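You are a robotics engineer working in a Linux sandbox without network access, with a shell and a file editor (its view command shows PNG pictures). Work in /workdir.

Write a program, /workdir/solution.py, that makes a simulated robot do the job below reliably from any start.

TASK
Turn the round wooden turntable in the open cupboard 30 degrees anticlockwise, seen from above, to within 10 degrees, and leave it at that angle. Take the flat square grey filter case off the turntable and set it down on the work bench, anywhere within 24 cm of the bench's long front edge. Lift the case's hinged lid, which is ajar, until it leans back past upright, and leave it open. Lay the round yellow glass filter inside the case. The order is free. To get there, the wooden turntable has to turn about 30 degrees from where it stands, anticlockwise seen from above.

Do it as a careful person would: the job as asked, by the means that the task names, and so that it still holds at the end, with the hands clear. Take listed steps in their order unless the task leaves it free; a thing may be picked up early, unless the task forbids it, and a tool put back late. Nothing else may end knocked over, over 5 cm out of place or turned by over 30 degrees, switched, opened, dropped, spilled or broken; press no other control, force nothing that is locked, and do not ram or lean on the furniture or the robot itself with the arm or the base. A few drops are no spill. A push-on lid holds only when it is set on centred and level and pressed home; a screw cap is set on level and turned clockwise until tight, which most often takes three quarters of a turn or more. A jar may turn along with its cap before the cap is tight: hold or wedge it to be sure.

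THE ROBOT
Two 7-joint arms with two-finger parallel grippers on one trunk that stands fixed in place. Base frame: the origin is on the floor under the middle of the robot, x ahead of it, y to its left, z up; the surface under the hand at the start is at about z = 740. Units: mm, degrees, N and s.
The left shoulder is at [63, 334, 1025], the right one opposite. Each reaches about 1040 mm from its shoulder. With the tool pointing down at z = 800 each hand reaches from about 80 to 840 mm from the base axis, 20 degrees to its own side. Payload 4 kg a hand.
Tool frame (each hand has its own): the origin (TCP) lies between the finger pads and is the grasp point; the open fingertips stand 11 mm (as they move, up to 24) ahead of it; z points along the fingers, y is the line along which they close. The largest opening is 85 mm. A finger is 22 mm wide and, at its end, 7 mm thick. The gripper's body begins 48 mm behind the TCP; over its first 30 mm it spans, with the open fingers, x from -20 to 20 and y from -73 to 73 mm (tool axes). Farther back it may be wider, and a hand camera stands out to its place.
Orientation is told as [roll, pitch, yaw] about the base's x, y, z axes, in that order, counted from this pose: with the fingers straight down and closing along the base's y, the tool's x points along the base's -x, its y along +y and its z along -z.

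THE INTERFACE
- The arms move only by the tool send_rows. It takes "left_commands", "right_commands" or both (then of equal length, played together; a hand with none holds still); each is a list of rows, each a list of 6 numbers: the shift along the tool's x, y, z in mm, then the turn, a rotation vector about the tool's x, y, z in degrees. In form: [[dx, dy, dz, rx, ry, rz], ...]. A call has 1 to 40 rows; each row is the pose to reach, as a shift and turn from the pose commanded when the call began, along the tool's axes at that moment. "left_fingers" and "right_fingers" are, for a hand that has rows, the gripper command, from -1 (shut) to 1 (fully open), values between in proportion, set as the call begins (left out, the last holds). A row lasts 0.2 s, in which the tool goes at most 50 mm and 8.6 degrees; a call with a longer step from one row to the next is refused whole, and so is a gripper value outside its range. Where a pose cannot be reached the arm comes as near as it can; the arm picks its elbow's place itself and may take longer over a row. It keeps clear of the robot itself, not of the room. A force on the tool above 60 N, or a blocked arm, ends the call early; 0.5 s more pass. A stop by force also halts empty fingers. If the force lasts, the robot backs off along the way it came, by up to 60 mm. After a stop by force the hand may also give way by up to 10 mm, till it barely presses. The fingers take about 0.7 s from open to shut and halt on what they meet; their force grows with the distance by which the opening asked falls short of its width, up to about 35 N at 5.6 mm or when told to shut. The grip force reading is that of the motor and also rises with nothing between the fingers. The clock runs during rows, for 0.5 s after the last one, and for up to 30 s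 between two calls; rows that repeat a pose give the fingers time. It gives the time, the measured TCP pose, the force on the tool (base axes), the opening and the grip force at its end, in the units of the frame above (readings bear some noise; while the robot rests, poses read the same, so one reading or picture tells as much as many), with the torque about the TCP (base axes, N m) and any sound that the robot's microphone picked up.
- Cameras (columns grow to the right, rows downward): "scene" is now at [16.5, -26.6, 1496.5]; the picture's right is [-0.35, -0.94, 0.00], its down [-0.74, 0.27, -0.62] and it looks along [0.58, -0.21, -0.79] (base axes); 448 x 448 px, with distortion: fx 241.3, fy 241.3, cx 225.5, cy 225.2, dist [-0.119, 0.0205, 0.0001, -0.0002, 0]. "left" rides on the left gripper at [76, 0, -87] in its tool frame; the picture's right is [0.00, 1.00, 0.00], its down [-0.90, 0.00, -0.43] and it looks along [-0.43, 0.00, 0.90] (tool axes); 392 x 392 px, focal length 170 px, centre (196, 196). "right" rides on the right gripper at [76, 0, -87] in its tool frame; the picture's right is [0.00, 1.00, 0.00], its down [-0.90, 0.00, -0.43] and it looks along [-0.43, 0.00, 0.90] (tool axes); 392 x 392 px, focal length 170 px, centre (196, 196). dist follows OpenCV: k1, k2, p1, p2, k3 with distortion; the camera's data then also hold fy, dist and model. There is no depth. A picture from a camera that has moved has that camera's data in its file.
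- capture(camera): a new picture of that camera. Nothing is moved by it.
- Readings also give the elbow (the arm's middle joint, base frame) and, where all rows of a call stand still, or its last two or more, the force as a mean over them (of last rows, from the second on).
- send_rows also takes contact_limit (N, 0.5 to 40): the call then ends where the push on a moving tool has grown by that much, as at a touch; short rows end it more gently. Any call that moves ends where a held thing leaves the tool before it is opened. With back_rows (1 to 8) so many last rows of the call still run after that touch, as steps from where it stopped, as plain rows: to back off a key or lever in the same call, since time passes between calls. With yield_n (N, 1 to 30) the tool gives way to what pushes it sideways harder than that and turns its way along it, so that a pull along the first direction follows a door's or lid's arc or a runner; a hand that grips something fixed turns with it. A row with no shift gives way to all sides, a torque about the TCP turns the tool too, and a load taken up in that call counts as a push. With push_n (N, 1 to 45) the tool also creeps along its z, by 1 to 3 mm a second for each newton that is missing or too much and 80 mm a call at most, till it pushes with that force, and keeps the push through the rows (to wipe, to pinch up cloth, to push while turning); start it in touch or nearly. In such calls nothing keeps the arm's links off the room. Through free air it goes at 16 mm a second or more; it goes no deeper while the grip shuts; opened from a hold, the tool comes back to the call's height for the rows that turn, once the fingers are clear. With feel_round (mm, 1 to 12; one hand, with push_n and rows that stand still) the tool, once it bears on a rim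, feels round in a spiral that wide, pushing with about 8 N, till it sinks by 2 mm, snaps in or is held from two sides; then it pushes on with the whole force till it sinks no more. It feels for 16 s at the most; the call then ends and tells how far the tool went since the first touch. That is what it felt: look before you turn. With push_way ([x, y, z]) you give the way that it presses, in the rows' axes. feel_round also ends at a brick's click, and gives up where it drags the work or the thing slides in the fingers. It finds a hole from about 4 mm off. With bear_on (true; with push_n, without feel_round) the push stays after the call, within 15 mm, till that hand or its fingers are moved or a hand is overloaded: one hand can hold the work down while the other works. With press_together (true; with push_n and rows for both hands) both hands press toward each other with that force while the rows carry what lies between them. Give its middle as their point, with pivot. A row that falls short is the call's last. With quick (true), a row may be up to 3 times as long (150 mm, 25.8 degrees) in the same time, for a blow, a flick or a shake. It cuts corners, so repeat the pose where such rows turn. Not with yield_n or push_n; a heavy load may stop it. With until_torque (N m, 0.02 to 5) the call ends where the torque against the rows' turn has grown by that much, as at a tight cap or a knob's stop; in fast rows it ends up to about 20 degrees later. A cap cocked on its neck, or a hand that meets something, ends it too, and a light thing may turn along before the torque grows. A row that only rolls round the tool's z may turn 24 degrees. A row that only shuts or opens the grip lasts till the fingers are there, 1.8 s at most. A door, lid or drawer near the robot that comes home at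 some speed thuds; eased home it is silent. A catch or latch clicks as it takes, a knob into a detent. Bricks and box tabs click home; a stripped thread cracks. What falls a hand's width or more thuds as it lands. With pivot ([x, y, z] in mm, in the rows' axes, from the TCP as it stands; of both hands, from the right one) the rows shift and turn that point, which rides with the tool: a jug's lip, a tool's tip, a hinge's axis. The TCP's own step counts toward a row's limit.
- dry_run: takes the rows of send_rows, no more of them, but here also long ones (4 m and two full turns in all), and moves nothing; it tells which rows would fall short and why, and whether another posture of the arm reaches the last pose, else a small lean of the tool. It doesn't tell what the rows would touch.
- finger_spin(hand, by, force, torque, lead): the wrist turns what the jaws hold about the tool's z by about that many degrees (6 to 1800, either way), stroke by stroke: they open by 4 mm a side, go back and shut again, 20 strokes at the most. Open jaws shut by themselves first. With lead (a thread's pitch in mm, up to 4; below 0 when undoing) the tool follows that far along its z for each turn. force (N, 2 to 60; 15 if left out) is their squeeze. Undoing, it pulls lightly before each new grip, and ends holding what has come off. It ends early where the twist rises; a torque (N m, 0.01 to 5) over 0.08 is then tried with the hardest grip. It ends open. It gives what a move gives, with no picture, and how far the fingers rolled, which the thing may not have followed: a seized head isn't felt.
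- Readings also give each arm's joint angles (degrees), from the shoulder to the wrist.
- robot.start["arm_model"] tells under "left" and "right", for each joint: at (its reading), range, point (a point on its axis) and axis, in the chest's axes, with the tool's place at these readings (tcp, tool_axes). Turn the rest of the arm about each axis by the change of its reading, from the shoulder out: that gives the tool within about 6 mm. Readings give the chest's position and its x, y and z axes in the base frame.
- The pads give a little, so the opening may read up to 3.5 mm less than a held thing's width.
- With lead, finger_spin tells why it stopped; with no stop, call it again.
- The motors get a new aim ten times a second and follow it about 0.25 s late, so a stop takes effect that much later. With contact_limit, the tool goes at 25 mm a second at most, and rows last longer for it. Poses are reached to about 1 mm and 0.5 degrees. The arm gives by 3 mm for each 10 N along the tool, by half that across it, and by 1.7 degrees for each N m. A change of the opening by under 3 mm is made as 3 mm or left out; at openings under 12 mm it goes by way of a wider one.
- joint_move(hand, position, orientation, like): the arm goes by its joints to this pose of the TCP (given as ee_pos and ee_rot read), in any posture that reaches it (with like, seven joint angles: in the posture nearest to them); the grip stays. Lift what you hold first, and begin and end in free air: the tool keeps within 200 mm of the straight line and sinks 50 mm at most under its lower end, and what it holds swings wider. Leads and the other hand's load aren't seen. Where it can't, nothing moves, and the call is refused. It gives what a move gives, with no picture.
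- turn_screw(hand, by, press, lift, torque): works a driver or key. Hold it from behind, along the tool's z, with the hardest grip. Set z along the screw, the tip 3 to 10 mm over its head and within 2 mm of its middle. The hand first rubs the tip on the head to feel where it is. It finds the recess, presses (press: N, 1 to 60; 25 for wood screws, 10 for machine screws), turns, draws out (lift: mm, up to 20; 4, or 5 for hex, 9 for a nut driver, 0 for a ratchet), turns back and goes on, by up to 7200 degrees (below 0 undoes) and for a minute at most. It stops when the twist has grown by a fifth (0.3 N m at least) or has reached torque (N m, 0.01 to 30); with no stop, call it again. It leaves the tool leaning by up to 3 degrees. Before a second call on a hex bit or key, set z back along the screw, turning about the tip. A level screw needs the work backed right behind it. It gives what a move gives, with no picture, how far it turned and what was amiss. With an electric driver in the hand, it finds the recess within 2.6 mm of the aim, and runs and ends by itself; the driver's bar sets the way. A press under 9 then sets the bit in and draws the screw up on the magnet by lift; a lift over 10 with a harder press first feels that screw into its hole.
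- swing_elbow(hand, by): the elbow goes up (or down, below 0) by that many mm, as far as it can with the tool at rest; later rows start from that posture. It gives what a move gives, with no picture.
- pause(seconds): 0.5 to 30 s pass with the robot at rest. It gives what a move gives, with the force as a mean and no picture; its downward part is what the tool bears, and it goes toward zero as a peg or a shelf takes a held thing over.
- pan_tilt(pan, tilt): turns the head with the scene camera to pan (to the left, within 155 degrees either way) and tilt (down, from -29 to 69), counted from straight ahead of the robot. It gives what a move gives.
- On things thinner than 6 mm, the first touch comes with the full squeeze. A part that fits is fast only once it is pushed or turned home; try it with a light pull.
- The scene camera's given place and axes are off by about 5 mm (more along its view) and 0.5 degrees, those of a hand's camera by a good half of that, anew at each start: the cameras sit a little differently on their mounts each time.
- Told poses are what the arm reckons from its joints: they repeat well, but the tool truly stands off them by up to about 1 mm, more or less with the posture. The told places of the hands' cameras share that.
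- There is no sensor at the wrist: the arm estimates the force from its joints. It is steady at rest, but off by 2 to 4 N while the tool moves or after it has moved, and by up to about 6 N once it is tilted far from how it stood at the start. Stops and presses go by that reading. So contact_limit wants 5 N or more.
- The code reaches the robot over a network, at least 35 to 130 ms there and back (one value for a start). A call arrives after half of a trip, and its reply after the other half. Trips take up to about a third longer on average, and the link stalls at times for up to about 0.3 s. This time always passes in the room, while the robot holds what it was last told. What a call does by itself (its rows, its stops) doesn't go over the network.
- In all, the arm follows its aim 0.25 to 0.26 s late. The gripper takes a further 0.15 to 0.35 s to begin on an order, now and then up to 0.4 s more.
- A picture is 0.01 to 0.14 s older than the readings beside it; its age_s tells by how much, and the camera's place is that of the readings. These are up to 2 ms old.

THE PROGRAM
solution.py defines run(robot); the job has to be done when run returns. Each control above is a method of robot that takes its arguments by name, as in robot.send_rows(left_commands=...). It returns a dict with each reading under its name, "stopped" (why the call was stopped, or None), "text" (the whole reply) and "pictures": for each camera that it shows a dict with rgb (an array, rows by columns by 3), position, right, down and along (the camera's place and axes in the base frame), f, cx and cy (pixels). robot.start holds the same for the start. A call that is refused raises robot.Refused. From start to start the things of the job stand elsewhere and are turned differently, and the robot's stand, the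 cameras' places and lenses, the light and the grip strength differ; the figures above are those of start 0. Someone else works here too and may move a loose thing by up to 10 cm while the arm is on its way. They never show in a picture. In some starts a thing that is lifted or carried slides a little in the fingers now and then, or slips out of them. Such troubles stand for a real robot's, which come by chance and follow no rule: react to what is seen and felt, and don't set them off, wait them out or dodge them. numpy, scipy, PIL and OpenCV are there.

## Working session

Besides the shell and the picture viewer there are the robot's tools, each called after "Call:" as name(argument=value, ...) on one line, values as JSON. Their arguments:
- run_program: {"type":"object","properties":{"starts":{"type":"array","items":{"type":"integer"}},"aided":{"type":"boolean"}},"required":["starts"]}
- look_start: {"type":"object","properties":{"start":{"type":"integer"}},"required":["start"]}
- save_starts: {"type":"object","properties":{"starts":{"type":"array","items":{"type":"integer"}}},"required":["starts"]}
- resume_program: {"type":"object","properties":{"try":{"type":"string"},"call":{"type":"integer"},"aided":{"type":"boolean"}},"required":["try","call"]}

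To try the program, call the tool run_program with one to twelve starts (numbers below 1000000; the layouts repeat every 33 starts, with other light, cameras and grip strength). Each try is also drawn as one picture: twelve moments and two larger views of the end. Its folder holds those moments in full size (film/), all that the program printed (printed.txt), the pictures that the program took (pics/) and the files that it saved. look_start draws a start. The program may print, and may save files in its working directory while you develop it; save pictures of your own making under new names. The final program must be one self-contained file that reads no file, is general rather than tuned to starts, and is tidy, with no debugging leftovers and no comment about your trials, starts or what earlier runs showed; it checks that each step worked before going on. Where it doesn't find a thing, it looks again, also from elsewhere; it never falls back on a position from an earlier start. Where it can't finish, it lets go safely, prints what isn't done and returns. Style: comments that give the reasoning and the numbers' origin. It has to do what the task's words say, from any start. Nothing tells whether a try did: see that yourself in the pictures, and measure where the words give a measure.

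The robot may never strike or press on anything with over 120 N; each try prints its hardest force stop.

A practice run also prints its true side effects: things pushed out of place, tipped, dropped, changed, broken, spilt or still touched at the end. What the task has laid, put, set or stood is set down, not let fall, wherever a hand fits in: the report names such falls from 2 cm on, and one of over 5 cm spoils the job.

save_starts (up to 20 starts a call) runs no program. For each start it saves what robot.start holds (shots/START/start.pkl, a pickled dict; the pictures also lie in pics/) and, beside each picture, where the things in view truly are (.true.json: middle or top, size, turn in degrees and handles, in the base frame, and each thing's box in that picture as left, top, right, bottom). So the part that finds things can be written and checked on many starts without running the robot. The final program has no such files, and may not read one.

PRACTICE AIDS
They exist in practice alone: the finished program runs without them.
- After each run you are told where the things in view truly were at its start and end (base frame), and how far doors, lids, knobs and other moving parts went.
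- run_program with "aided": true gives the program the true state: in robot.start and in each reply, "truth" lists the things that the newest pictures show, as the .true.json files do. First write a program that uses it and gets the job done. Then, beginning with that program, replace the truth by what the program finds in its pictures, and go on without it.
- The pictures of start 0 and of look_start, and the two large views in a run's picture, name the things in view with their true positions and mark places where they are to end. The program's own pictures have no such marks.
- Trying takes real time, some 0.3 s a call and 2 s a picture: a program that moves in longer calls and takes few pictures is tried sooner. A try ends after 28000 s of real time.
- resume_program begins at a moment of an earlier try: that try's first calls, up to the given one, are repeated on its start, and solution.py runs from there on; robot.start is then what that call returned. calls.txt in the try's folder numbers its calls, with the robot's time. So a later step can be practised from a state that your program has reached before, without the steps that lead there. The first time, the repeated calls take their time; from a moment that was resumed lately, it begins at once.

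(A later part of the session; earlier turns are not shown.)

Call:
run_program(starts=[205,209,212,213,214,221,229,230,198,201,207,223])

```text
start 205: the program ran to its end; ended at 298 s after 144 calls; force stops 0; side effects: none; picture: runs/046_start205/film.png
truly, at the start (base frame, mm): wooden turntable middle [910.0, -240.0, 973.0], turned to -0.0 degrees (shut 0.0, open 360.0); grey filter case middle [834.0, -135.0, 990.0], turned -135.0 degrees; bench front strip top [315.0, -50.0, 740.0], turned -90.0 degrees; grey filter case lid middle [838.0, -138.0, 1020.0], turned to 24.6 degrees (shut 0.0, open 125.0); yellow filter middle [346.0, 39.0, 743.0], turned 44.0 degrees; grey filter case top [835.0, -135.0, 986.0], turned -135.0 degrees; wide-angle lens front cap middle [482.0, 18.0, 841.0], turned -70.0 degrees; wide-angle lens focus ring middle [482.0, 18.0, 804.0], turned to 0.0 degrees (shut 0.0, open 120.0); wide-angle lens middle [482.0, 18.0, 792.0], turned -70.0 degrees; ultra-wide lens front cap middle [480.0, -120.0, 799.0], turned -115.0 degrees
truly, at the end (base frame, mm): wooden turntable middle [910.0, -239.0, 973.0], turned to 30.7 degrees (shut 0.0, open 360.0); grey filter case middle [357.0, -260.0, 747.0], turned -179.0 degrees; bench front strip top [315.0, -50.0, 740.0], turned -90.0 degrees; grey filter case lid middle [359.0, -337.0, 795.0], turned to 124.0 degrees (shut 0.0, open 125.0); yellow filter middle [359.0, -266.0, 747.0], turned 46.0 degrees; grey filter case top [357.0, -261.0, 743.0], turned -179.0 degrees; ultra-wide lens front cap middle [480.0, -120.0, 799.0], turned -115.0 degrees; ultra-wide lens focus ring middle [480.0, -120.0, 787.0], turned to 0.0 degrees (shut 0.0, open 120.0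); ultra-wide lens middle [480.0, -120.0, 771.0], turned -115.0 degrees; ultra-wide lens aperture ring middle [480.0, -120.0, 760.0], turned to 0.0 degrees (shut 0.0, open 51.0); wide-angle lens front cap middle [482.0, 18.0, 841.0], turned -70.0 degrees; reportage lens front cap middle [572.0, -50.0, 829.0], turned -82.0 degrees; wide-angle lens focus ring middle [482.0, 18.0, 804.0], turned to 0.0 degrees (shut 0.0, open 120.0); wide-angle lens middle [482.0, 18.0, 792.0], turned -70.0 degrees; reportage lens focus ring middle [572.0, -50.0, 799.0], turned to 0.0 degrees (shut 0.0, open 120.0); reportage lens middle [572.0, -50.0, 786.0], turned -82.0 degrees
truly, parts that move: wooden turntable turns from 0 (shut) to 360 (open) degrees: -0 at the start, -0 to 30.7 on the way, 30.7 at the end; grey filter case lid turns from 0 (shut) to 125 (open) degrees: 24.6 at the start, 24.4 to 125 on the way, 124 at the end; wide-angle lens focus ring turns from 0 (shut) to 120 (open) degrees: 0 at the start, 0 to 0 on the way, 0 at the end; cupboard wing latch turns from 0 (shut) to 90 (open) degrees: 90 at the start, 90 to 90 on the way, 90 at the end; right cupboard door turns from 0 (shut) to 128 (open) degrees: 128 at the start, 128 to 128 on the way, 128 at the end; telephoto lens aperture ring turns from 0 (shut) to 51 (open) degrees: 0 at the start, 0 to 0 on the way, 0 at the end; portrait lens focus ring turns from 0 (shut) to 120 (open) degrees: 0 at the start, 0 to 0 on the way, 0 at the end; macro lens aperture ring turns from 0 (shut) to 60 (open) degrees: 0 at the start, 0 to 0 on the way, 0 at the end
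laying the filter in the case: stopped in row 6 (right hand): the held thing left the tool; the commanded pose is now the measured one
laying the filter in the case: stopped in row 1 (right hand): the held thing left the tool; the commanded pose is now the measured one
Done: turntable at 30 degrees, lid at 128 degrees.

start 209: the program ran to its end; ended at 207 s after 93 calls; force stops 0; side effects: none; picture: runs/046_start209/film.png
truly, at the start (base frame, mm): wooden turntable middle [910.0, -240.0, 973.0], turned to -0.0 degrees (shut 0.0, open 360.0); grey filter case middle [834.0, -134.0, 990.0], turned -135.0 degrees; bench front strip top [315.0, -50.0, 740.0], turned -90.0 degrees; grey filter case lid middle [838.0, -138.0, 1020.0], turned to 24.6 degrees (shut 0.0, open 125.0); yellow filter middle [282.0, 70.0, 743.0], turned 23.0 degrees; grey filter case top [835.0, -135.0, 986.0], turned -135.0 degrees; wide-angle lens front cap middle [482.0, 18.0, 841.0], turned -70.0 degrees; wide-angle lens focus ring middle [482.0, 18.0, 804.0], turned to 0.0 degrees (shut 0.0, open 120.0); wide-angle lens middle [482.0, 18.0, 792.0], turned -70.0 degrees; reportage lens front cap middle [572.0, -50.0, 829.0], turned -82.0 degrees
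truly, at the end (base frame, mm): wooden turntable middle [910.0, -240.0, 973.0], turned to 29.3 degrees (shut 0.0, open 360.0); grey filter case middle [361.0, -260.0, 747.0], turned -180.0 degrees; bench front strip top [315.0, -50.0, 740.0], turned -90.0 degrees; grey filter case lid middle [361.0, -333.0, 798.0], turned to 118.2 degrees (shut 0.0, open 125.0); yellow filter middle [361.0, -261.0, 747.0], turned 22.0 degrees; grey filter case top [361.0, -260.0, 743.0], turned -180.0 degrees; ultra-wide lens front cap middle [480.0, -120.0, 799.0], turned -115.0 degrees; ultra-wide lens focus ring middle [480.0, -120.0, 787.0], turned to 0.0 degrees (shut 0.0, open 120.0); ultra-wide lens middle [480.0, -120.0, 771.0], turned -115.0 degrees; ultra-wide lens aperture ring middle [480.0, -120.0, 760.0], turned to 0.0 degrees (shut 0.0, open 51.0); wide-angle lens front cap middle [482.0, 18.0, 841.0], turned -70.0 degrees; reportage lens front cap middle [572.0, -50.0, 829.0], turned -82.0 degrees; wide-angle lens focus ring middle [482.0, 18.0, 804.0], turned to 0.0 degrees (shut 0.0, open 120.0); wide-angle lens middle [482.0, 18.0, 792.0], turned -70.0 degrees; reportage lens focus ring middle [572.0, -50.0, 799.0], turned to 0.0 degrees (shut 0.0, open 120.0); reportage lens middle [572.0, -50.0, 786.0], turned -82.0 degrees
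truly, parts that move: wooden turntable turns from 0 (shut) to 360 (open) degrees: -0 at the start, -0 to 29.3 on the way, 29.3 at the end; grey filter case lid turns from 0 (shut) to 125 (open) degrees: 24.6 at the start, 23.9 to 118.2 on the way, 118.2 at the end; wide-angle lens focus ring turns from 0 (shut) to 120 (open) degrees: 0 at the start, 0 to 0 on the way, 0 at the end; cupboard wing latch turns from 0 (shut) to 90 (open) degrees: 90 at the start, 90 to 90 on the way, 90 at the end; right cupboard door turns from 0 (shut) to 128 (open) degrees: 128 at the start, 128 to 128 on the way, 128 at the end; telephoto lens aperture ring turns from 0 (shut) to 51 (open) degrees: 0 at the start, 0 to 0 on the way, 0 at the end; portrait lens focus ring turns from 0 (shut) to 120 (open) degrees: 0 at the start, 0 to 0 on the way, 0 at the end; ultra-wide lens focus ring turns from 0 (shut) to 120 (open) degrees: 0 at the start, 0 to 0 on the way, 0 at the end
Done: turntable at 30 degrees, lid at 121 degrees.

start 212: the program ran to its end; ended at 236 s after 109 calls; force stops 0; side effects: none; picture: runs/046_start212/film.png
truly, at the start (base frame, mm): wooden turntable middle [910.0, -190.0, 973.0], turned to -0.0 degrees (shut 0.0, open 360.0); grey filter case middle [822.0, -103.0, 990.0], turned -81.0 degrees; bench front strip top [315.0, 0.0, 740.0], turned -90.0 degrees; grey filter case lid middle [827.0, -103.0, 1020.0], turned to 24.6 degrees (shut 0.0, open 125.0); yellow filter middle [327.0, 82.0, 743.0], turned -137.0 degrees; grey filter case top [823.0, -103.0, 986.0], turned -81.0 degrees; wide-angle lens front cap middle [482.0, 68.0, 841.0], turned -70.0 degrees; cupboard wing latch middle [540.0, -545.0, 1172.0],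 turned to 90.0 degrees (shut 0.0, open 90.0); wide-angle lens focus ring middle [482.0, 68.0, 804.0], turned to 0.0 degrees (shut 0.0, open 120.0); wide-angle lens middle [482.0, 68.0, 792.0], turned -70.0 degrees; reportage lens front cap middle [572.0, 0.0, 829.0], turned -82.0 degrees
truly, at the end (base frame, mm): wooden turntable middle [910.0, -190.0, 973.0], turned to 29.5 degrees (shut 0.0, open 360.0); grey filter case middle [345.0, -258.0, 747.0], turned -165.0 degrees; bench front strip top [315.0, 0.0, 740.0], turned -90.0 degrees; grey filter case lid middle [364.0, -328.0, 798.0], turned to 118.1 degrees (shut 0.0, open 125.0); yellow filter middle [346.0, -259.0, 747.0], turned -137.0 degrees; grey filter case top [346.0, -259.0, 743.0], turned -165.0 degrees; ultra-wide lens front cap middle [480.0, -70.0, 799.0], turned -115.0 degrees; ultra-wide lens focus ring middle [480.0, -70.0, 787.0], turned to 0.0 degrees (shut 0.0, open 120.0); ultra-wide lens middle [480.0, -70.0, 771.0], turned -115.0 degrees; ultra-wide lens aperture ring middle [480.0, -70.0, 760.0], turned to 0.0 degrees (shut 0.0, open 51.0); right cupboard door middle [646.0, -455.0, 990.0], turned to 128.0 degrees (shut 0.0, open 128.0); wide-angle lens front cap middle [482.0, 68.0, 841.0], turned -70.0 degrees; reportage lens front cap middle [572.0, 0.0, 829.0], turned -82.0 degrees; wide-angle lens focus ring middle [482.0, 68.0, 804.0], turned to 0.0 degrees (shut 0.0, open 120.0); reportage lens focus ring middle [572.0, 0.0, 799.0], turned to 0.0 degrees (shut 0.0, open 120.0); wide-angle lens middle [482.0, 68.0, 792.0], turned -70.0 degrees
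truly, parts that move: wooden turntable turns from 0 (shut) to 360 (open) degrees: -0 at the start, -0 to 29.5 on the way, 29.5 at the end; grey filter case lid turns from 0 (shut) to 125 (open) degrees: 24.6 at the start, 22.4 to 118.4 on the way, 118.1 at the end; cupboard wing latch turns from 0 (shut) to 90 (open) degrees: 90 at the start, 90 to 90 on the way, 90 at the end; wide-angle lens focus ring turns from 0 (shut) to 120 (open) degrees: 0 at the start, 0 to 0 on the way, 0 at the end; right cupboard door turns from 0 (shut) to 128 (open) degrees: 128 at the start, 128 to 128 on the way, 128 at the end; telephoto lens aperture ring turns from 0 (shut) to 51 (open) degrees: 0 at the start, 0 to 0 on the way, 0 at the end; telephoto lens focus ring turns from 0 (shut) to 120 (open) degrees: 0 at the start, 0 to 0 on the way, 0 at the end; portrait lens focus ring turns from 0 (shut) to 120 (open) degrees: 0 at the start, 0 to 0 on the way, 0 at the end
Done: turntable at 30 degrees, lid at 119 degrees.

start 213: the program ran to its end; ended at 224 s after 98 calls; force stops 0; side effects: none; picture: runs/046_start213/film.png
truly, at the start (base frame, mm): wooden turntable middle [910.0, -190.0, 973.0], turned to -0.0 degrees (shut 0.0, open 360.0); grey filter case middle [854.0, -118.0, 990.0], turned -72.0 degrees; bench front strip top [315.0, 0.0, 740.0], turned -90.0 degrees; grey filter case lid middle [859.0, -117.0, 1020.0], turned to 24.6 degrees (shut 0.0, open 125.0); yellow filter middle [321.0, 82.0, 743.0], turned -117.0 degrees; grey filter case top [855.0, -118.0, 986.0], turned -72.0 degrees; wide-angle lens front cap middle [482.0, 68.0, 841.0], turned -70.0 degrees; wide-angle lens focus ring middle [482.0, 68.0, 804.0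], turned to 0.0 degrees (shut 0.0, open 120.0); wide-angle lens middle [482.0, 68.0, 792.0], turned -70.0 degrees; reportage lens front cap middle [572.0, 0.0, 829.0], turned -82.0 degrees
truly, at the end (base frame, mm): wooden turntable middle [910.0, -190.0, 973.0], turned to 29.8 degrees (shut 0.0, open 360.0); grey filter case middle [343.0, -257.0, 747.0], turned -165.0 degrees; bench front strip top [315.0, 0.0, 740.0], turned -90.0 degrees; grey filter case lid middle [363.0, -328.0, 797.0], turned to 118.6 degrees (shut 0.0, open 125.0); yellow filter middle [343.0, -258.0, 747.0], turned -118.0 degrees; grey filter case top [344.0, -257.0, 743.0], turned -165.0 degrees; ultra-wide lens front cap middle [480.0, -70.0, 799.0], turned -115.0 degrees; ultra-wide lens focus ring middle [480.0, -70.0, 787.0], turned to 0.0 degrees (shut 0.0, open 120.0); ultra-wide lens middle [480.0, -70.0, 771.0], turned -115.0 degrees; ultra-wide lens aperture ring middle [480.0, -70.0, 760.0], turned to 0.0 degrees (shut 0.0, open 51.0); right cupboard door middle [646.0, -455.0, 990.0], turned to 128.0 degrees (shut 0.0, open 128.0); wide-angle lens front cap middle [482.0, 68.0, 841.0], turned -70.0 degrees; reportage lens front cap middle [572.0, 0.0, 829.0], turned -82.0 degrees; wide-angle lens focus ring middle [482.0, 68.0, 804.0], turned to 0.0 degrees (shut 0.0, open 120.0); reportage lens focus ring middle [572.0, 0.0, 799.0], turned to 0.0 degrees (shut 0.0, open 120.0); wide-angle lens middle [482.0, 68.0, 792.0], turned -70.0 degrees
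truly, parts that move: wooden turntable turns from 0 (shut) to 360 (open) degrees: -0 at the start, -0 to 29.8 on the way, 29.8 at the end; grey filter case lid turns from 0 (shut) to 125 (open) degrees: 24.6 at the start, 23 to 118.6 on the way, 118.6 at the end; wide-angle lens focus ring turns from 0 (shut) to 120 (open) degrees: 0 at the start, 0 to 0 on the way, 0 at the end; right cupboard door turns from 0 (shut) to 128 (open) degrees: 128 at the start, 128 to 128 on the way, 128 at the end; cupboard wing latch turns from 0 (shut) to 90 (open) degrees: 90 at the start, 85.5 to 90 on the way, 85.5 at the end; telephoto lens aperture ring turns from 0 (shut) to 51 (open) degrees: 0 at the start, 0 to 0 on the way, 0 at the end; portrait lens focus ring turns from 0 (shut) to 120 (open) degrees: 0 at the start, 0 to 0 on the way, 0 at the end; macro lens aperture ring turns from 0 (shut) to 60 (open) degrees: 0 at the start, 0 to 0 on the way, 0 at the end
opening the lid: stopped (right hand): the arm was blocked (hand on something outside); the commanded pose is now the measured one
Done: turntable at 30 degrees, lid at 121 degrees.

start 214: the program ran to its end; ended at 353 s after 132 calls; force stops 0; side effects: none; picture: runs/046_start214/film.png
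truly, at the start (base frame, mm): wooden turntable middle [910.0, -190.0, 973.0], turned to -0.0 degrees (shut 0.0, open 360.0); grey filter case middle [832.0, -114.0, 990.0], turned 45.0 degrees; bench front strip top [315.0, 0.0, 740.0], turned -90.0 degrees; grey filter case lid middle [828.0, -110.0, 1020.0], turned to 24.6 degrees (shut 0.0, open 125.0); yellow filter middle [360.0, 55.0, 743.0], turned -128.0 degrees; grey filter case top [831.0, -113.0, 986.0], turned 45.0 degrees; wide-angle lens front cap middle [482.0, 68.0, 841.0], turned -70.0 degrees; wide-angle lens focus ring middle [482.0, 68.0, 804.0], turned to 0.0 degrees (shut 0.0, open 120.0); cupboard wing latch middle [540.0, -545.0, 1172.0], turned to 90.0 degrees (shut 0.0, open 90.0); wide-angle lens middle [482.0, 68.0, 792.0], turned -70.0 degrees; reportage lens front cap middle [572.0, 0.0, 829.0], turned -82.0 degrees; ultra-wide lens front cap middle [480.0, -70.0, 799.0], turned -115.0 degrees
truly, at the end (base frame, mm): wooden turntable middle [910.0, -190.0, 973.0], turned to 29.8 degrees (shut 0.0, open 360.0); grey filter case middle [340.0, -469.0, 747.0], turned -105.0 degrees; bench front strip top [315.0, 0.0, 740.0], turned -90.0 degrees; grey filter case lid middle [411.0, -488.0, 797.0], turned to 118.6 degrees (shut 0.0, open 125.0); yellow filter middle [342.0, -469.0, 747.0], turned -38.0 degrees; grey filter case top [341.0, -469.0, 743.0], turned -105.0 degrees; ultra-wide lens front cap middle [480.0, -70.0, 799.0], turned -115.0 degrees; ultra-wide lens focus ring middle [480.0, -70.0, 787.0], turned to 0.0 degrees (shut 0.0, open 120.0); ultra-wide lens middle [480.0, -70.0, 771.0], turned -115.0 degrees; ultra-wide lens aperture ring middle [480.0, -70.0,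 760.0], turned to 0.0 degrees (shut 0.0, open 51.0); right cupboard door middle [646.0, -455.0, 990.0], turned to 128.0 degrees (shut 0.0, open 128.0); wide-angle lens front cap middle [482.0, 68.0, 841.0], turned -70.0 degrees; reportage lens front cap middle [572.0, 0.0, 829.0], turned -82.0 degrees; wide-angle lens focus ring middle [482.0, 68.0, 804.0], turned to 0.0 degrees (shut 0.0, open 120.0); reportage lens focus ring middle [572.0, 0.0, 799.0], turned to 0.0 degrees (shut 0.0, open 120.0); wide-angle lens middle [482.0, 68.0, 792.0], turned -70.0 degrees
truly, parts that move: wooden turntable turns from 0 (shut) to 360 (open) degrees: -0 at the start, -15.6 to 29.8 on the way, 29.8 at the end; grey filter case lid turns from 0 (shut) to 125 (open) degrees: 24.6 at the start, 23.9 to 118.6 on the way, 118.6 at the end; wide-angle lens focus ring turns from 0 (shut) to 120 (open) degrees: 0 at the start, 0 to 0 on the way, 0 at the end; cupboard wing latch turns from 0 (shut) to 90 (open) degrees: 90 at the start, 90 to 90 on the way, 90 at the end; right cupboard door turns from 0 (shut) to 128 (open) degrees: 128 at the start, 128 to 128 on the way, 128 at the end; telephoto lens aperture ring turns from 0 (shut) to 51 (open) degrees: 0 at the start, 0 to 0 on the way, 0 at the end; ultra-wide lens focus ring turns from 0 (shut) to 120 (open) degrees: 0 at the start, 0 to 0 on the way, 0 at the end; telephoto lens focus ring turns from 0 (shut) to 120 (open) degrees: 0 at the start, 0 to 0 on the way, 0 at the end
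Done: turntable at 30 degrees, lid at 119 degrees.

start 221: the program ran to its end; ended at 514 s after 156 calls; force stops 0; side effects: none; picture: runs/046_start221/film.png
truly, at the start (base frame, mm): wooden turntable middle [910.0, -190.0, 973.0], turned to -0.0 degrees (shut 0.0, open 360.0); grey filter case middle [848.0, -123.0, 990.0], turned -4.0 degrees; bench front strip top [315.0, 0.0, 740.0], turned -90.0 degrees; grey filter case lid middle [848.0, -118.0, 1020.0], turned to 24.6 degrees (shut 0.0, open 125.0); yellow filter middle [221.0, 22.0, 743.0], turned 168.0 degrees; grey filter case top [848.0, -122.0, 986.0], turned -4.0 degrees; wide-angle lens front cap middle [482.0, 68.0, 841.0], turned -70.0 degrees; cupboard wing latch middle [540.0, -545.0, 1172.0], turned to 90.0 degrees (shut 0.0, open 90.0); wide-angle lens focus ring middle [482.0, 68.0, 804.0], turned to 0.0 degrees (shut 0.0, open 120.0); wide-angle lens middle [482.0, 68.0, 792.0], turned -70.0 degrees; reportage lens front cap middle [572.0, 0.0, 829.0], turned -82.0 degrees; ultra-wide lens front cap middle [480.0, -70.0, 799.0], turned -115.0 degrees
truly, at the end (base frame, mm): wooden turntable middle [910.0, -190.0, 973.0], turned to 29.2 degrees (shut 0.0, open 360.0); grey filter case middle [360.0, -264.0, 747.0], turned 179.0 degrees; bench front strip top [315.0, 0.0, 740.0], turned -90.0 degrees; grey filter case lid middle [359.0, -337.0, 797.0], turned to 118.8 degrees (shut 0.0, open 125.0); yellow filter middle [359.0, -266.0, 747.0], turned 170.0 degrees; grey filter case top [360.0, -265.0, 743.0], turned 179.0 degrees; ultra-wide lens front cap middle [480.0, -70.0, 799.0], turned -115.0 degrees; ultra-wide lens focus ring middle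 [480.0, -70.0, 787.0], turned to 0.0 degrees (shut 0.0, open 120.0); ultra-wide lens middle [480.0, -70.0, 771.0], turned -115.0 degrees; ultra-wide lens aperture ring middle [480.0, -70.0, 760.0], turned to 0.0 degrees (shut 0.0, open 51.0); right cupboard door middle [646.0, -455.0, 990.0], turned to 128.0 degrees (shut 0.0, open 128.0); cupboard wing latch middle [540.0, -545.0, 1172.0], turned to 90.0 degrees (shut 0.0, open 90.0); wide-angle lens front cap middle [482.0, 68.0, 841.0], turned -70.0 degrees; reportage lens front cap middle [572.0, 0.0, 829.0], turned -82.0 degrees; wide-angle lens focus ring middle [482.0, 68.0, 804.0], turned to 0.0 degrees (shut 0.0, open 120.0); reportage lens focus ring middle [572.0, 0.0, 799.0], turned to 0.0 degrees (shut 0.0, open 120.0)
truly, parts that move: wooden turntable turns from 0 (shut) to 360 (open) degrees: -0 at the start, -0 to 29.2 on the way, 29.2 at the end; grey filter case lid turns from 0 (shut) to 125 (open) degrees: 24.6 at the start, 15.7 to 119.1 on the way, 118.8 at the end; cupboard wing latch turns from 0 (shut) to 90 (open) degrees: 90 at the start, 90 to 90 on the way, 90 at the end; wide-angle lens focus ring turns from 0 (shut) to 120 (open) degrees: 0 at the start, 0 to 0 on the way, 0 at the end; right cupboard door turns from 0 (shut) to 128 (open) degrees: 128 at the start, 128 to 128 on the way, 128 at the end; telephoto lens aperture ring turns from 0 (shut) to 51 (open) degrees: 0 at the start, 0 to 0 on the way, 0 at the end; portrait lens focus ring turns from 0 (shut) to 120 (open) degrees: 0 at the start, 0 to 0 on the way, 0 at the end; telephoto lens focus ring turns from 0 (shut) to 120 (open) degrees: 0 at the start, 0 to 0 on the way, 0 at the end
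setting the case on the bench: stopped in row 13 (right hand): the held thing left the tool; the commanded pose is now the measured one
setting the case on the bench: stopped in row 40 (right hand): the held thing left the tool; the commanded pose is now the measured one
Done: turntable at 29 degrees, lid at 122 degrees.

start 229: the program ran to its end; ended at 225 s after 100 calls; force stops 0; side effects: none; picture: runs/046_start229/film.png
truly, at the start (base frame, mm): wooden turntable middle [960.0, -190.0, 973.0], turned to -0.0 degrees (shut 0.0, open 360.0); grey filter case middle [896.0, -121.0, 990.0], turned -85.0 degrees; bench front strip top [365.0, 0.0, 740.0], turned -90.0 degrees; grey filter case lid middle [901.0, -121.0, 1020.0], turned to 24.6 degrees (shut 0.0, open 125.0); yellow filter middle [405.0, 62.0, 743.0], turned -3.0 degrees; grey filter case top [897.0, -121.0, 986.0], turned -85.0 degrees; wide-angle lens front cap middle [532.0, 68.0, 841.0], turned -70.0 degrees; wide-angle lens focus ring middle [532.0, 68.0, 804.0], turned to 0.0 degrees (shut 0.0, open 120.0)
truly, at the end (base frame, mm): wooden turntable middle [960.0, -190.0, 973.0], turned to 29.1 degrees (shut 0.0, open 360.0); grey filter case middle [390.0, -257.0, 747.0], turned -164.0 degrees; bench front strip top [365.0, 0.0, 740.0], turned -90.0 degrees; grey filter case lid middle [410.0, -328.0, 797.0], turned to 118.9 degrees (shut 0.0, open 125.0); yellow filter middle [389.0, -260.0, 747.0], turned -3.0 degrees; grey filter case top [390.0, -258.0, 743.0], turned -164.0 degrees; ultra-wide lens front cap middle [530.0, -70.0, 799.0], turned -115.0 degrees; ultra-wide lens focus ring middle [530.0, -70.0, 787.0], turned to 0.0 degrees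 (shut 0.0, open 120.0); ultra-wide lens middle [530.0, -70.0, 771.0], turned -115.0 degrees; ultra-wide lens aperture ring middle [530.0, -70.0, 760.0], turned to 0.0 degrees (shut 0.0, open 51.0); right cupboard door middle [696.0, -455.0, 990.0], turned to 128.0 degrees (shut 0.0, open 128.0); wide-angle lens front cap middle [532.0, 68.0, 841.0], turned -70.0 degrees; reportage lens front cap middle [622.0, 0.0, 829.0], turned -82.0 degrees; wide-angle lens focus ring middle [532.0, 68.0, 804.0], turned to 0.0 degrees (shut 0.0, open 120.0); reportage lens focus ring middle [622.0, 0.0, 799.0], turned to 0.0 degrees (shut 0.0, open 120.0); wide-angle lens middle [532.0, 68.0, 792.0], turned -70.0 degrees
truly, parts that move: wooden turntable turns from 0 (shut) to 360 (open) degrees: -0 at the start, -0 to 29.1 on the way, 29.1 at the end; grey filter case lid turns from 0 (shut) to 125 (open) degrees: 24.6 at the start, 24 to 118.9 on the way, 118.9 at the end; wide-angle lens focus ring turns from 0 (shut) to 120 (open) degrees: 0 at the start, 0 to 0 on the way, 0 at the end; right cupboard door turns from 0 (shut) to 128 (open) degrees: 128 at the start, 128 to 128 on the way, 128 at the end; cupboard wing latch turns from 0 (shut) to 90 (open) degrees: 90 at the start, 90 to 90 on the way, 90 at the end; left cupboard door turns from 0 (shut) to 125 (open) degrees: 0 at the start, 0 to 0 on the way, 0 at the end; macro lens aperture ring turns from 0 (shut) to 60 (open) degrees: 0 at the start, 0 to 0 on the way, 0 at the end; macro lens focus ring turns from 0 (shut) to 120 (open) degrees: 0 at the start, 0 to 0 on the way, 0 at the end
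Done: turntable at 29 degrees, lid at 121 degrees.

start 230: the program ran to its end; ended at 344 s after 144 calls; force stops 0; side effects: none; picture: runs/046_start230/film.png
truly, at the start (base frame, mm): wooden turntable middle [910.0, -190.0, 973.0], turned to -0.0 degrees (shut 0.0, open 360.0); grey filter case middle [844.0, -119.0, 990.0], turned -56.0 degrees; bench front strip top [315.0, 0.0, 740.0], turned -90.0 degrees; grey filter case lid middle [848.0, -116.0, 1020.0], turned to 24.6 degrees (shut 0.0, open 125.0); yellow filter middle [360.0, 64.0, 743.0], turned 110.0 degrees; grey filter case top [845.0, -118.0, 986.0], turned -56.0 degrees; wide-angle lens front cap middle [482.0, 68.0, 841.0], turned -70.0 degrees; cupboard wing latch middle [540.0, -545.0, 1172.0], turned to 90.0 degrees (shut 0.0, open 90.0); wide-angle lens focus ring middle [482.0, 68.0, 804.0], turned to 0.0 degrees (shut 0.0, open 120.0); wide-angle lens middle [482.0, 68.0, 792.0], turned -70.0 degrees
truly, at the end (base frame, mm): wooden turntable middle [910.0, -190.0, 973.0], turned to 29.6 degrees (shut 0.0, open 360.0); grey filter case middle [351.0, -258.0, 747.0], turned 180.0 degrees; bench front strip top [315.0, 0.0, 740.0], turned -90.0 degrees; grey filter case lid middle [351.0, -331.0, 797.0], turned to 118.4 degrees (shut 0.0, open 125.0); yellow filter middle [350.0, -260.0, 747.0], turned 152.0 degrees; grey filter case top [351.0, -259.0, 743.0], turned 180.0 degrees; ultra-wide lens front cap middle [480.0, -70.0, 799.0], turned -115.0 degrees; ultra-wide lens focus ring middle [480.0, -70.0, 787.0], turned to 0.0 degrees (shut 0.0, open 120.0); ultra-wide lens middle [480.0, -70.0, 771.0], turned -115.0 degrees; ultra-wide lens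 aperture ring middle [480.0, -70.0, 760.0], turned to 0.0 degrees (shut 0.0, open 51.0); right cupboard door middle [646.0, -455.0, 990.0], turned to 128.0 degrees (shut 0.0, open 128.0); wide-angle lens front cap middle [482.0, 68.0, 841.0], turned -70.0 degrees; reportage lens front cap middle [572.0, 0.0, 829.0], turned -82.0 degrees; wide-angle lens focus ring middle [482.0, 68.0, 804.0], turned to 0.0 degrees (shut 0.0, open 120.0); reportage lens focus ring middle [572.0, 0.0, 799.0], turned to 0.0 degrees (shut 0.0, open 120.0); wide-angle lens middle [482.0, 68.0, 792.0], turned -70.0 degrees
truly, parts that move: wooden turntable turns from 0 (shut) to 360 (open) degrees: -0 at the start, -0 to 29.6 on the way, 29.6 at the end; grey filter case lid turns from 0 (shut) to 125 (open) degrees: 24.6 at the start, 24 to 118.4 on the way, 118.4 at the end; cupboard wing latch turns from 0 (shut) to 90 (open) degrees: 90 at the start, 90 to 90 on the way, 90 at the end; wide-angle lens focus ring turns from 0 (shut) to 120 (open) degrees: 0 at the start, 0 to 0 on the way, 0 at the end; right cupboard door turns from 0 (shut) to 128 (open) degrees: 128 at the start, 128 to 128 on the way, 128 at the end; telephoto lens aperture ring turns from 0 (shut) to 51 (open) degrees: 0 at the start, 0 to 0 on the way, 0 at the end; portrait lens focus ring turns from 0 (shut) to 120 (open) degrees: 0 at the start, 0 to 0 on the way, 0 at the end; telephoto lens focus ring turns from 0 (shut) to 120 (open) degrees: 0 at the start, 0 to 0 on the way, 0 at the end
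setting the case on the bench: stopped in row 40 (right hand): the held thing left the tool; the commanded pose is now the measured one
Done: turntable at 30 degrees, lid at 122 degrees.

start 198: the program ran to its end; ended at 356 s after 150 calls; force stops 0; side effects: none; picture: runs/046_start198/film.png
truly, at the start (base frame, mm): wooden turntable middle [910.0, -190.0, 973.0], turned to -0.0 degrees (shut 0.0, open 360.0); grey filter case middle [834.0, -85.0, 990.0], turned -135.0 degrees; bench front strip top [315.0, 0.0, 740.0], turned -90.0 degrees; grey filter case lid middle [838.0, -88.0, 1020.0], turned to 24.6 degrees (shut 0.0, open 125.0); yellow filter middle [250.0, 65.0, 743.0], turned 54.0 degrees; grey filter case top [835.0, -85.0, 986.0], turned -135.0 degrees; wide-angle lens front cap middle [482.0, 68.0, 841.0], turned -70.0 degrees; cupboard wing latch middle [540.0, -545.0, 1172.0], turned to 90.0 degrees (shut 0.0, open 90.0); wide-angle lens focus ring middle [482.0, 68.0, 804.0], turned to 0.0 degrees (shut 0.0, open 120.0); wide-angle lens middle [482.0, 68.0, 792.0], turned -70.0 degrees
truly, at the end (base frame, mm): wooden turntable middle [910.0, -190.0, 973.0], turned to 29.3 degrees (shut 0.0, open 360.0); grey filter case middle [358.0, -261.0, 747.0], turned 91.0 degrees; bench front strip top [315.0, 0.0, 740.0], turned -90.0 degrees; grey filter case lid middle [286.0, -262.0, 798.0], turned to 117.7 degrees (shut 0.0, open 125.0); yellow filter middle [356.0, -261.0, 747.0], turned 54.0 degrees; grey filter case top [358.0, -261.0, 743.0], turned 91.0 degrees; ultra-wide lens front cap middle [480.0, -70.0, 799.0], turned -115.0 degrees; ultra-wide lens focus ring middle [480.0, -70.0, 787.0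], turned to 0.0 degrees (shut 0.0, open 120.0); ultra-wide lens middle [480.0, -70.0, 771.0], turned -115.0 degrees; ultra-wide lens aperture ring middle [480.0, -70.0, 760.0], turned to 0.0 degrees (shut 0.0, open 51.0); right cupboard door middle [646.0, -455.0, 990.0], turned to 128.0 degrees (shut 0.0, open 128.0); wide-angle lens front cap middle [482.0, 68.0, 841.0], turned -70.0 degrees; reportage lens front cap middle [572.0, 0.0, 829.0], turned -82.0 degrees; wide-angle lens focus ring middle [482.0, 68.0, 804.0], turned to 0.0 degrees (shut 0.0, open 120.0); reportage lens focus ring middle [572.0, 0.0, 799.0], turned to 0.0 degrees (shut 0.0, open 120.0); wide-angle lens middle [482.0, 68.0, 792.0], turned -70.0 degrees
truly, parts that move: wooden turntable turns from 0 (shut) to 360 (open) degrees: -0 at the start, -0 to 29.3 on the way, 29.3 at the end; grey filter case lid turns from 0 (shut) to 125 (open) degrees: 24.6 at the start, 24.6 to 117.9 on the way, 117.7 at the end; cupboard wing latch turns from 0 (shut) to 90 (open) degrees: 90 at the start, 90 to 90 on the way, 90 at the end; wide-angle lens focus ring turns from 0 (shut) to 120 (open) degrees: 0 at the start, 0 to 0 on the way, 0 at the end; right cupboard door turns from 0 (shut) to 128 (open) degrees: 128 at the start, 128 to 128 on the way, 128 at the end; telephoto lens aperture ring turns from 0 (shut) to 51 (open) degrees: 0 at the start, 0 to 0 on the way, 0 at the end; telephoto lens focus ring turns from 0 (shut) to 120 (open) degrees: 0 at the start, 0 to 0 on the way, 0 at the end; portrait lens focus ring turns from 0 (shut) to 120 (open) degrees: 0 at the start, 0 to 0 on the way, 0 at the end
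setting the case on the bench: stopped in row 7 (right hand): the held thing left the tool; the commanded pose is now the measured one
laying the filter in the case: the filter is no longer where it was
Done: turntable at 30 degrees, lid at 121 degrees.

start 201: the program ran to its end; ended at 339 s after 157 calls; force stops 0; side effects: none; picture: runs/046_start201/film.png
truly, at the start (base frame, mm): wooden turntable middle [960.0, -190.0, 973.0], turned to -0.0 degrees (shut 0.0, open 360.0); grey filter case middle [884.0, -85.0, 990.0], turned -135.0 degrees; bench front strip top [365.0, 0.0, 740.0], turned -90.0 degrees; grey filter case lid middle [888.0, -88.0, 1020.0], turned to 24.6 degrees (shut 0.0, open 125.0); yellow filter middle [336.0, 115.0, 743.0], turned -27.0 degrees; grey filter case top [885.0, -85.0, 986.0], turned -135.0 degrees; wide-angle lens front cap middle [532.0, 68.0, 841.0], turned -70.0 degrees; wide-angle lens focus ring middle [532.0, 68.0, 804.0], turned to 0.0 degrees (shut 0.0, open 120.0)
truly, at the end (base frame, mm): wooden turntable middle [960.0, -190.0, 973.0], turned to 29.1 degrees (shut 0.0, open 360.0); grey filter case middle [405.0, -259.0, 747.0], turned -179.0 degrees; bench front strip top [365.0, 0.0, 740.0], turned -90.0 degrees; grey filter case lid middle [405.0, -336.0, 795.0], turned to 123.6 degrees (shut 0.0, open 125.0); yellow filter middle [405.0, -260.0, 747.0], turned -35.0 degrees; grey filter case top [405.0, -260.0, 743.0], turned -179.0 degrees; ultra-wide lens front cap middle [530.0, -70.0, 799.0], turned -115.0 degrees; ultra-wide lens focus ring middle [530.0, -70.0, 787.0], turned to 0.0 degrees (shut 0.0, open 120.0); ultra-wide lens middle [530.0, -70.0, 771.0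], turned -115.0 degrees; ultra-wide lens aperture ring middle [530.0, -70.0, 760.0], turned to 0.0 degrees (shut 0.0, open 51.0); right cupboard door middle [696.0, -455.0, 990.0], turned to 128.0 degrees (shut 0.0, open 128.0); wide-angle lens front cap middle [532.0, 68.0, 841.0], turned -70.0 degrees; reportage lens front cap middle [622.0, 0.0, 829.0], turned -82.0 degrees; wide-angle lens focus ring middle [532.0, 68.0, 804.0], turned to 0.0 degrees (shut 0.0, open 120.0); reportage lens focus ring middle [622.0, 0.0, 799.0], turned to 0.0 degrees (shut 0.0, open 120.0); wide-angle lens middle [532.0, 68.0, 792.0], turned -70.0 degrees
truly, parts that move: wooden turntable turns from 0 (shut) to 360 (open) degrees: -0 at the start, -0 to 29.1 on the way, 29.1 at the end; grey filter case lid turns from 0 (shut) to 125 (open) degrees: 24.6 at the start, 23.7 to 125 on the way, 123.6 at the end; wide-angle lens focus ring turns from 0 (shut) to 120 (open) degrees: 0 at the start, 0 to 0 on the way, 0 at the end; cupboard wing latch turns from 0 (shut) to 90 (open) degrees: 90 at the start, 90 to 90 on the way, 90 at the end; right cupboard door turns from 0 (shut) to 128 (open) degrees: 128 at the start, 128 to 128 on the way, 128 at the end; telephoto lens aperture ring turns from 0 (shut) to 51 (open) degrees: 0 at the start, 0 to 0 on the way, 0 at the end; telephoto lens focus ring turns from 0 (shut) to 120 (open) degrees: 0 at the start, 0 to 0 on the way, 0 at the end; portrait lens focus ring turns from 0 (shut) to 120 (open) degrees: 0 at the start, 0 to 0 on the way, 0 at the end
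laying the filter in the case: stopped in row 17 (right hand): the held thing left the tool; the commanded pose is now the measured one
laying the filter in the case: stopped in row 2 (right hand): the held thing left the tool; the commanded pose is now the measured one
laying the filter in the case: the filter lay where it could not be gripped, and was pushed
Done: turntable at 29 degrees, lid at 127 degrees.

start 207: the program ran to its end; ended at 208 s after 95 calls; force stops 0; side effects: none; picture: runs/046_start207/film.png
truly, at the start (base frame, mm): wooden turntable middle [910.0, -140.0, 973.0], turned to -0.0 degrees (shut 0.0, open 360.0); grey filter case middle [834.0, -35.0, 990.0], turned -135.0 degrees; bench front strip top [315.0, 50.0, 740.0], turned -90.0 degrees; grey filter case lid middle [838.0, -38.0, 1020.0], turned to 24.6 degrees (shut 0.0, open 125.0); yellow filter middle [285.0, 156.0, 743.0], turned 175.0 degrees; grey filter case top [835.0, -35.0, 986.0], turned -135.0 degrees; wide-angle lens front cap middle [482.0, 118.0, 841.0], turned -70.0 degrees; cupboard wing latch middle [540.0, -495.0, 1172.0], turned to 90.0 degrees (shut 0.0, open 90.0); wide-angle lens focus ring middle [482.0, 118.0, 804.0], turned to 0.0 degrees (shut 0.0, open 120.0); wide-angle lens middle [482.0, 118.0, 792.0], turned -70.0 degrees; reportage lens front cap middle [572.0, 50.0, 829.0], turned -82.0 degrees
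truly, at the end (base frame, mm): wooden turntable middle [910.0, -140.0, 973.0], turned to 28.6 degrees (shut 0.0, open 360.0); grey filter case middle [355.0, -257.0, 747.0], turned 180.0 degrees; bench front strip top [315.0, 50.0, 740.0], turned -90.0 degrees; grey filter case lid middle [355.0, -330.0, 797.0], turned to 118.4 degrees (shut 0.0, open 125.0); yellow filter middle [357.0, -258.0, 747.0], turned 175.0 degrees; grey filter case top [355.0, -258.0, 743.0], turned 180.0 degrees; ultra-wide lens front cap middle [480.0, -20.0, 799.0], turned -115.0 degrees; right cupboard door middle [646.0, -405.0, 990.0], turned to 128.0 degrees (shut 0.0, open 128.0); ultra-wide lens focus ring middle [480.0, -20.0, 787.0], turned to 0.0 degrees (shut 0.0, open 120.0); ultra-wide lens middle [480.0, -20.0, 771.0], turned -115.0 degrees; ultra-wide lens aperture ring middle [480.0, -20.0, 760.0], turned to 0.0 degrees (shut 0.0, open 51.0); rear lens cap middle [480.0, -20.0, 747.0], turned -115.0 degrees; reportage lens front cap middle [572.0, 50.0, 829.0], turned -82.0 degrees; camera battery middle [506.0, -541.0, 750.0], turned -70.0 degrees; wide-angle lens front cap middle [482.0, 118.0, 841.0], turned -70.0 degrees
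truly, parts that move: wooden turntable turns from 0 (shut) to 360 (open) degrees: -0 at the start, -0 to 28.6 on the way, 28.6 at the end; grey filter case lid turns from 0 (shut) to 125 (open) degrees: 24.6 at the start, 24.2 to 118.4 on the way, 118.4 at the end; cupboard wing latch turns from 0 (shut) to 90 (open) degrees: 90 at the start, 90 to 90 on the way, 90 at the end; wide-angle lens focus ring turns from 0 (shut) to 120 (open) degrees: 0 at the start, 0 to 0 on the way, 0 at the end; right cupboard door turns from 0 (shut) to 128 (open) degrees: 128 at the start, 128 to 128 on the way, 128 at the end; telephoto lens aperture ring turns from 0 (shut) to 51 (open) degrees: 0 at the start, 0 to 0 on the way, 0 at the end; telephoto lens focus ring turns from 0 (shut) to 120 (open) degrees: 0 at the start, 0 to 0 on the way, 0 at the end; portrait lens focus ring turns from 0 (shut) to 120 (open) degrees: 0 at the start, 0 to 0 on the way, 0 at the end
Done: turntable at 28 degrees, lid at 121 degrees.

start 223: the program ran to its end; ended at 216 s after 97 calls; force stops 0; side effects: none; picture: runs/046_start223/film.png
truly, at the start (base frame, mm): wooden turntable middle [910.0, -240.0, 973.0], turned to -0.0 degrees (shut 0.0, open 360.0); grey filter case middle [834.0, -134.0, 990.0], turned -135.0 degrees; bench front strip top [315.0, -50.0, 740.0], turned -90.0 degrees; grey filter case lid middle [838.0, -138.0, 1020.0], turned to 24.6 degrees (shut 0.0, open 125.0); yellow filter middle [371.0, 10.0, 743.0], turned 104.0 degrees; grey filter case top [835.0, -135.0, 986.0], turned -135.0 degrees; cupboard wing latch middle [540.0, -595.0, 1172.0], turned to 90.0 degrees (shut 0.0, open 90.0); wide-angle lens front cap middle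 [482.0, 18.0, 841.0], turned -70.0 degrees; right cupboard door middle [646.0, -505.0, 990.0], turned to 128.0 degrees (shut 0.0, open 128.0); wide-angle lens focus ring middle [482.0, 18.0, 804.0], turned to 0.0 degrees (shut 0.0, open 120.0); wide-angle lens middle [482.0, 18.0, 792.0], turned -70.0 degrees; reportage lens front cap middle [572.0, -50.0, 829.0], turned -82.0 degrees
truly, at the end (base frame, mm): wooden turntable middle [910.0, -240.0, 973.0], turned to 29.6 degrees (shut 0.0, open 360.0); grey filter case middle [354.0, -259.0, 747.0], turned -179.0 degrees; bench front strip top [315.0, -50.0, 740.0], turned -90.0 degrees; grey filter case lid middle [355.0, -332.0, 798.0], turned to 118.1 degrees (shut 0.0, open 125.0); yellow filter middle [354.0, -261.0, 747.0], turned 149.0 degrees; grey filter case top [354.0, -259.0, 743.0], turned -179.0 degrees; ultra-wide lens front cap middle [480.0, -120.0, 799.0], turned -115.0 degrees; ultra-wide lens focus ring middle [480.0, -120.0, 787.0], turned to 0.0 degrees (shut 0.0, open 120.0); ultra-wide lens middle [480.0, -120.0, 771.0], turned -115.0 degrees; ultra-wide lens aperture ring middle [480.0, -120.0, 760.0], turned to 0.0 degrees (shut 0.0, open 51.0); wide-angle lens front cap middle [482.0, 18.0, 841.0], turned -70.0 degrees; reportage lens front cap middle [572.0, -50.0, 829.0], turned -82.0 degrees; wide-angle lens focus ring middle [482.0, 18.0, 804.0], turned to 0.0 degrees (shut 0.0, open 120.0); wide-angle lens middle [482.0, 18.0, 792.0], turned -70.0 degrees; reportage lens focus ring middle [572.0, -50.0, 799.0], turned to 0.0 degrees (shut 0.0, open 120.0); reportage lens middle [572.0, -50.0, 786.0], turned -82.0 degrees
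truly, parts that move: wooden turntable turns from 0 (shut) to 360 (open) degrees: -0 at the start, -0 to 29.6 on the way, 29.6 at the end; grey filter case lid turns from 0 (shut) to 125 (open) degrees: 24.6 at the start, 24.2 to 118.4 on the way, 118.1 at the end; cupboard wing latch turns from 0 (shut) to 90 (open) degrees: 90 at the start, 90 to 90 on the way, 90 at the end; right cupboard door turns from 0 (shut) to 128 (open) degrees: 128 at the start, 128 to 128 on the way, 128 at the end; wide-angle lens focus ring turns from 0 (shut) to 120 (open) degrees: 0 at the start, 0 to 0 on the way, 0 at the end; portrait lens focus ring turns from 0 (shut) to 120 (open) degrees: 0 at the start, 0 to 0 on the way, 0 at the end; telephoto lens aperture ring turns from 0 (shut) to 51 (open) degrees: 0 at the start, 0 to 0 on the way, 0 at the end; telephoto lens focus ring turns from 0 (shut) to 120 (open) degrees: 0 at the start, 0 to 0 on the way, 0 at the end
Done: turntable at 30 degrees, lid at 119 degrees.
```

```bash
cd /workdir && ls runs/046_start213 runs/046_start213/film runs/046_start213/pics | head -80; cut -c1-260 runs/046_start213/calls.txt | sed -n 35,80p
```

```text
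runs/046_start213:
calls.txt
film
film.png
pics
printed.txt
solution.py

runs/046_start213/film:
00_0s.png
01_12s.png
02_23s.png
03_42s.png
04_62s.png
05_83s.png
06_99s.png
07_125s.png
08_142s.png
09_174s.png
10_190s.png
11_224s.png

runs/046_start213/pics:
000_left.json
000_left.png
000_right.json
000_right.png
000_scene.json
000_scene.png
004_right.json
004_right.png
007_scene.json
007_scene.png
014_right.json
014_right.png
031_right.json
031_right.png
042_right.json
042_right.png
044_right.json
044_right.png
047_right.json
047_right.png
062_right.json
062_right.png
066_right.json
066_right.png
070_right.json
070_right.png
078_right.json
078_right.png
080_right.json
080_right.png
092_right.json
092_right.png
093_right.json
093_right.png
095_right.json
095_right.png
097_scene.json
097_scene.png
101_right.json
101_right.png
104_right.json
104_right.png
106_right.json
106_right.png
110_right.json
110_right.png
119_right.json
119_right.png
120_right.json
120_right.png
35 82.6 s capture
36 84.0 s send_rows
37 85.2 s send_rows
38 94.0 s send_rows
39 96.6 s send_rows
40 99.0 s send_rows
41 100.2 s send_rows
42 102.0 s send_rows
43 103.9 s send_rows
44 106.6 s joint_move
45 108.6 s joint_move
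46 110.7 s joint_move
47 110.8 s capture
48 118.1 s joint_move
49 121.0 s joint_move
50 121.1 s capture
51 124.5 s joint_move
52 127.4 s joint_move
53 127.5 s capture
54 134.3 s send_rows
55 136.4 s joint_move
56 137.9 s joint_move
57 140.2 s joint_move
58 142.3 s joint_move
59 142.4 s capture
60 146.6 s send_rows
61 146.7 s capture
62 148.9 s send_rows
63 155.9 s send_rows
64 157.1 s send_rows
65 158.7 s send_rows
66 160.5 s send_rows
67 163.0 s joint_move
68 164.5 s joint_move
69 167.0 s joint_move
70 168.9 s joint_move
71 169.0 s capture
72 174.2 s capture
73 179.1 s capture
74 180.3 s pan_tilt
75 180.3 s capture
76 182.6 s joint_move
77 184.9 s joint_move
78 186.4 s joint_move
79 186.5 s capture
80 189.9 s send_rows
```

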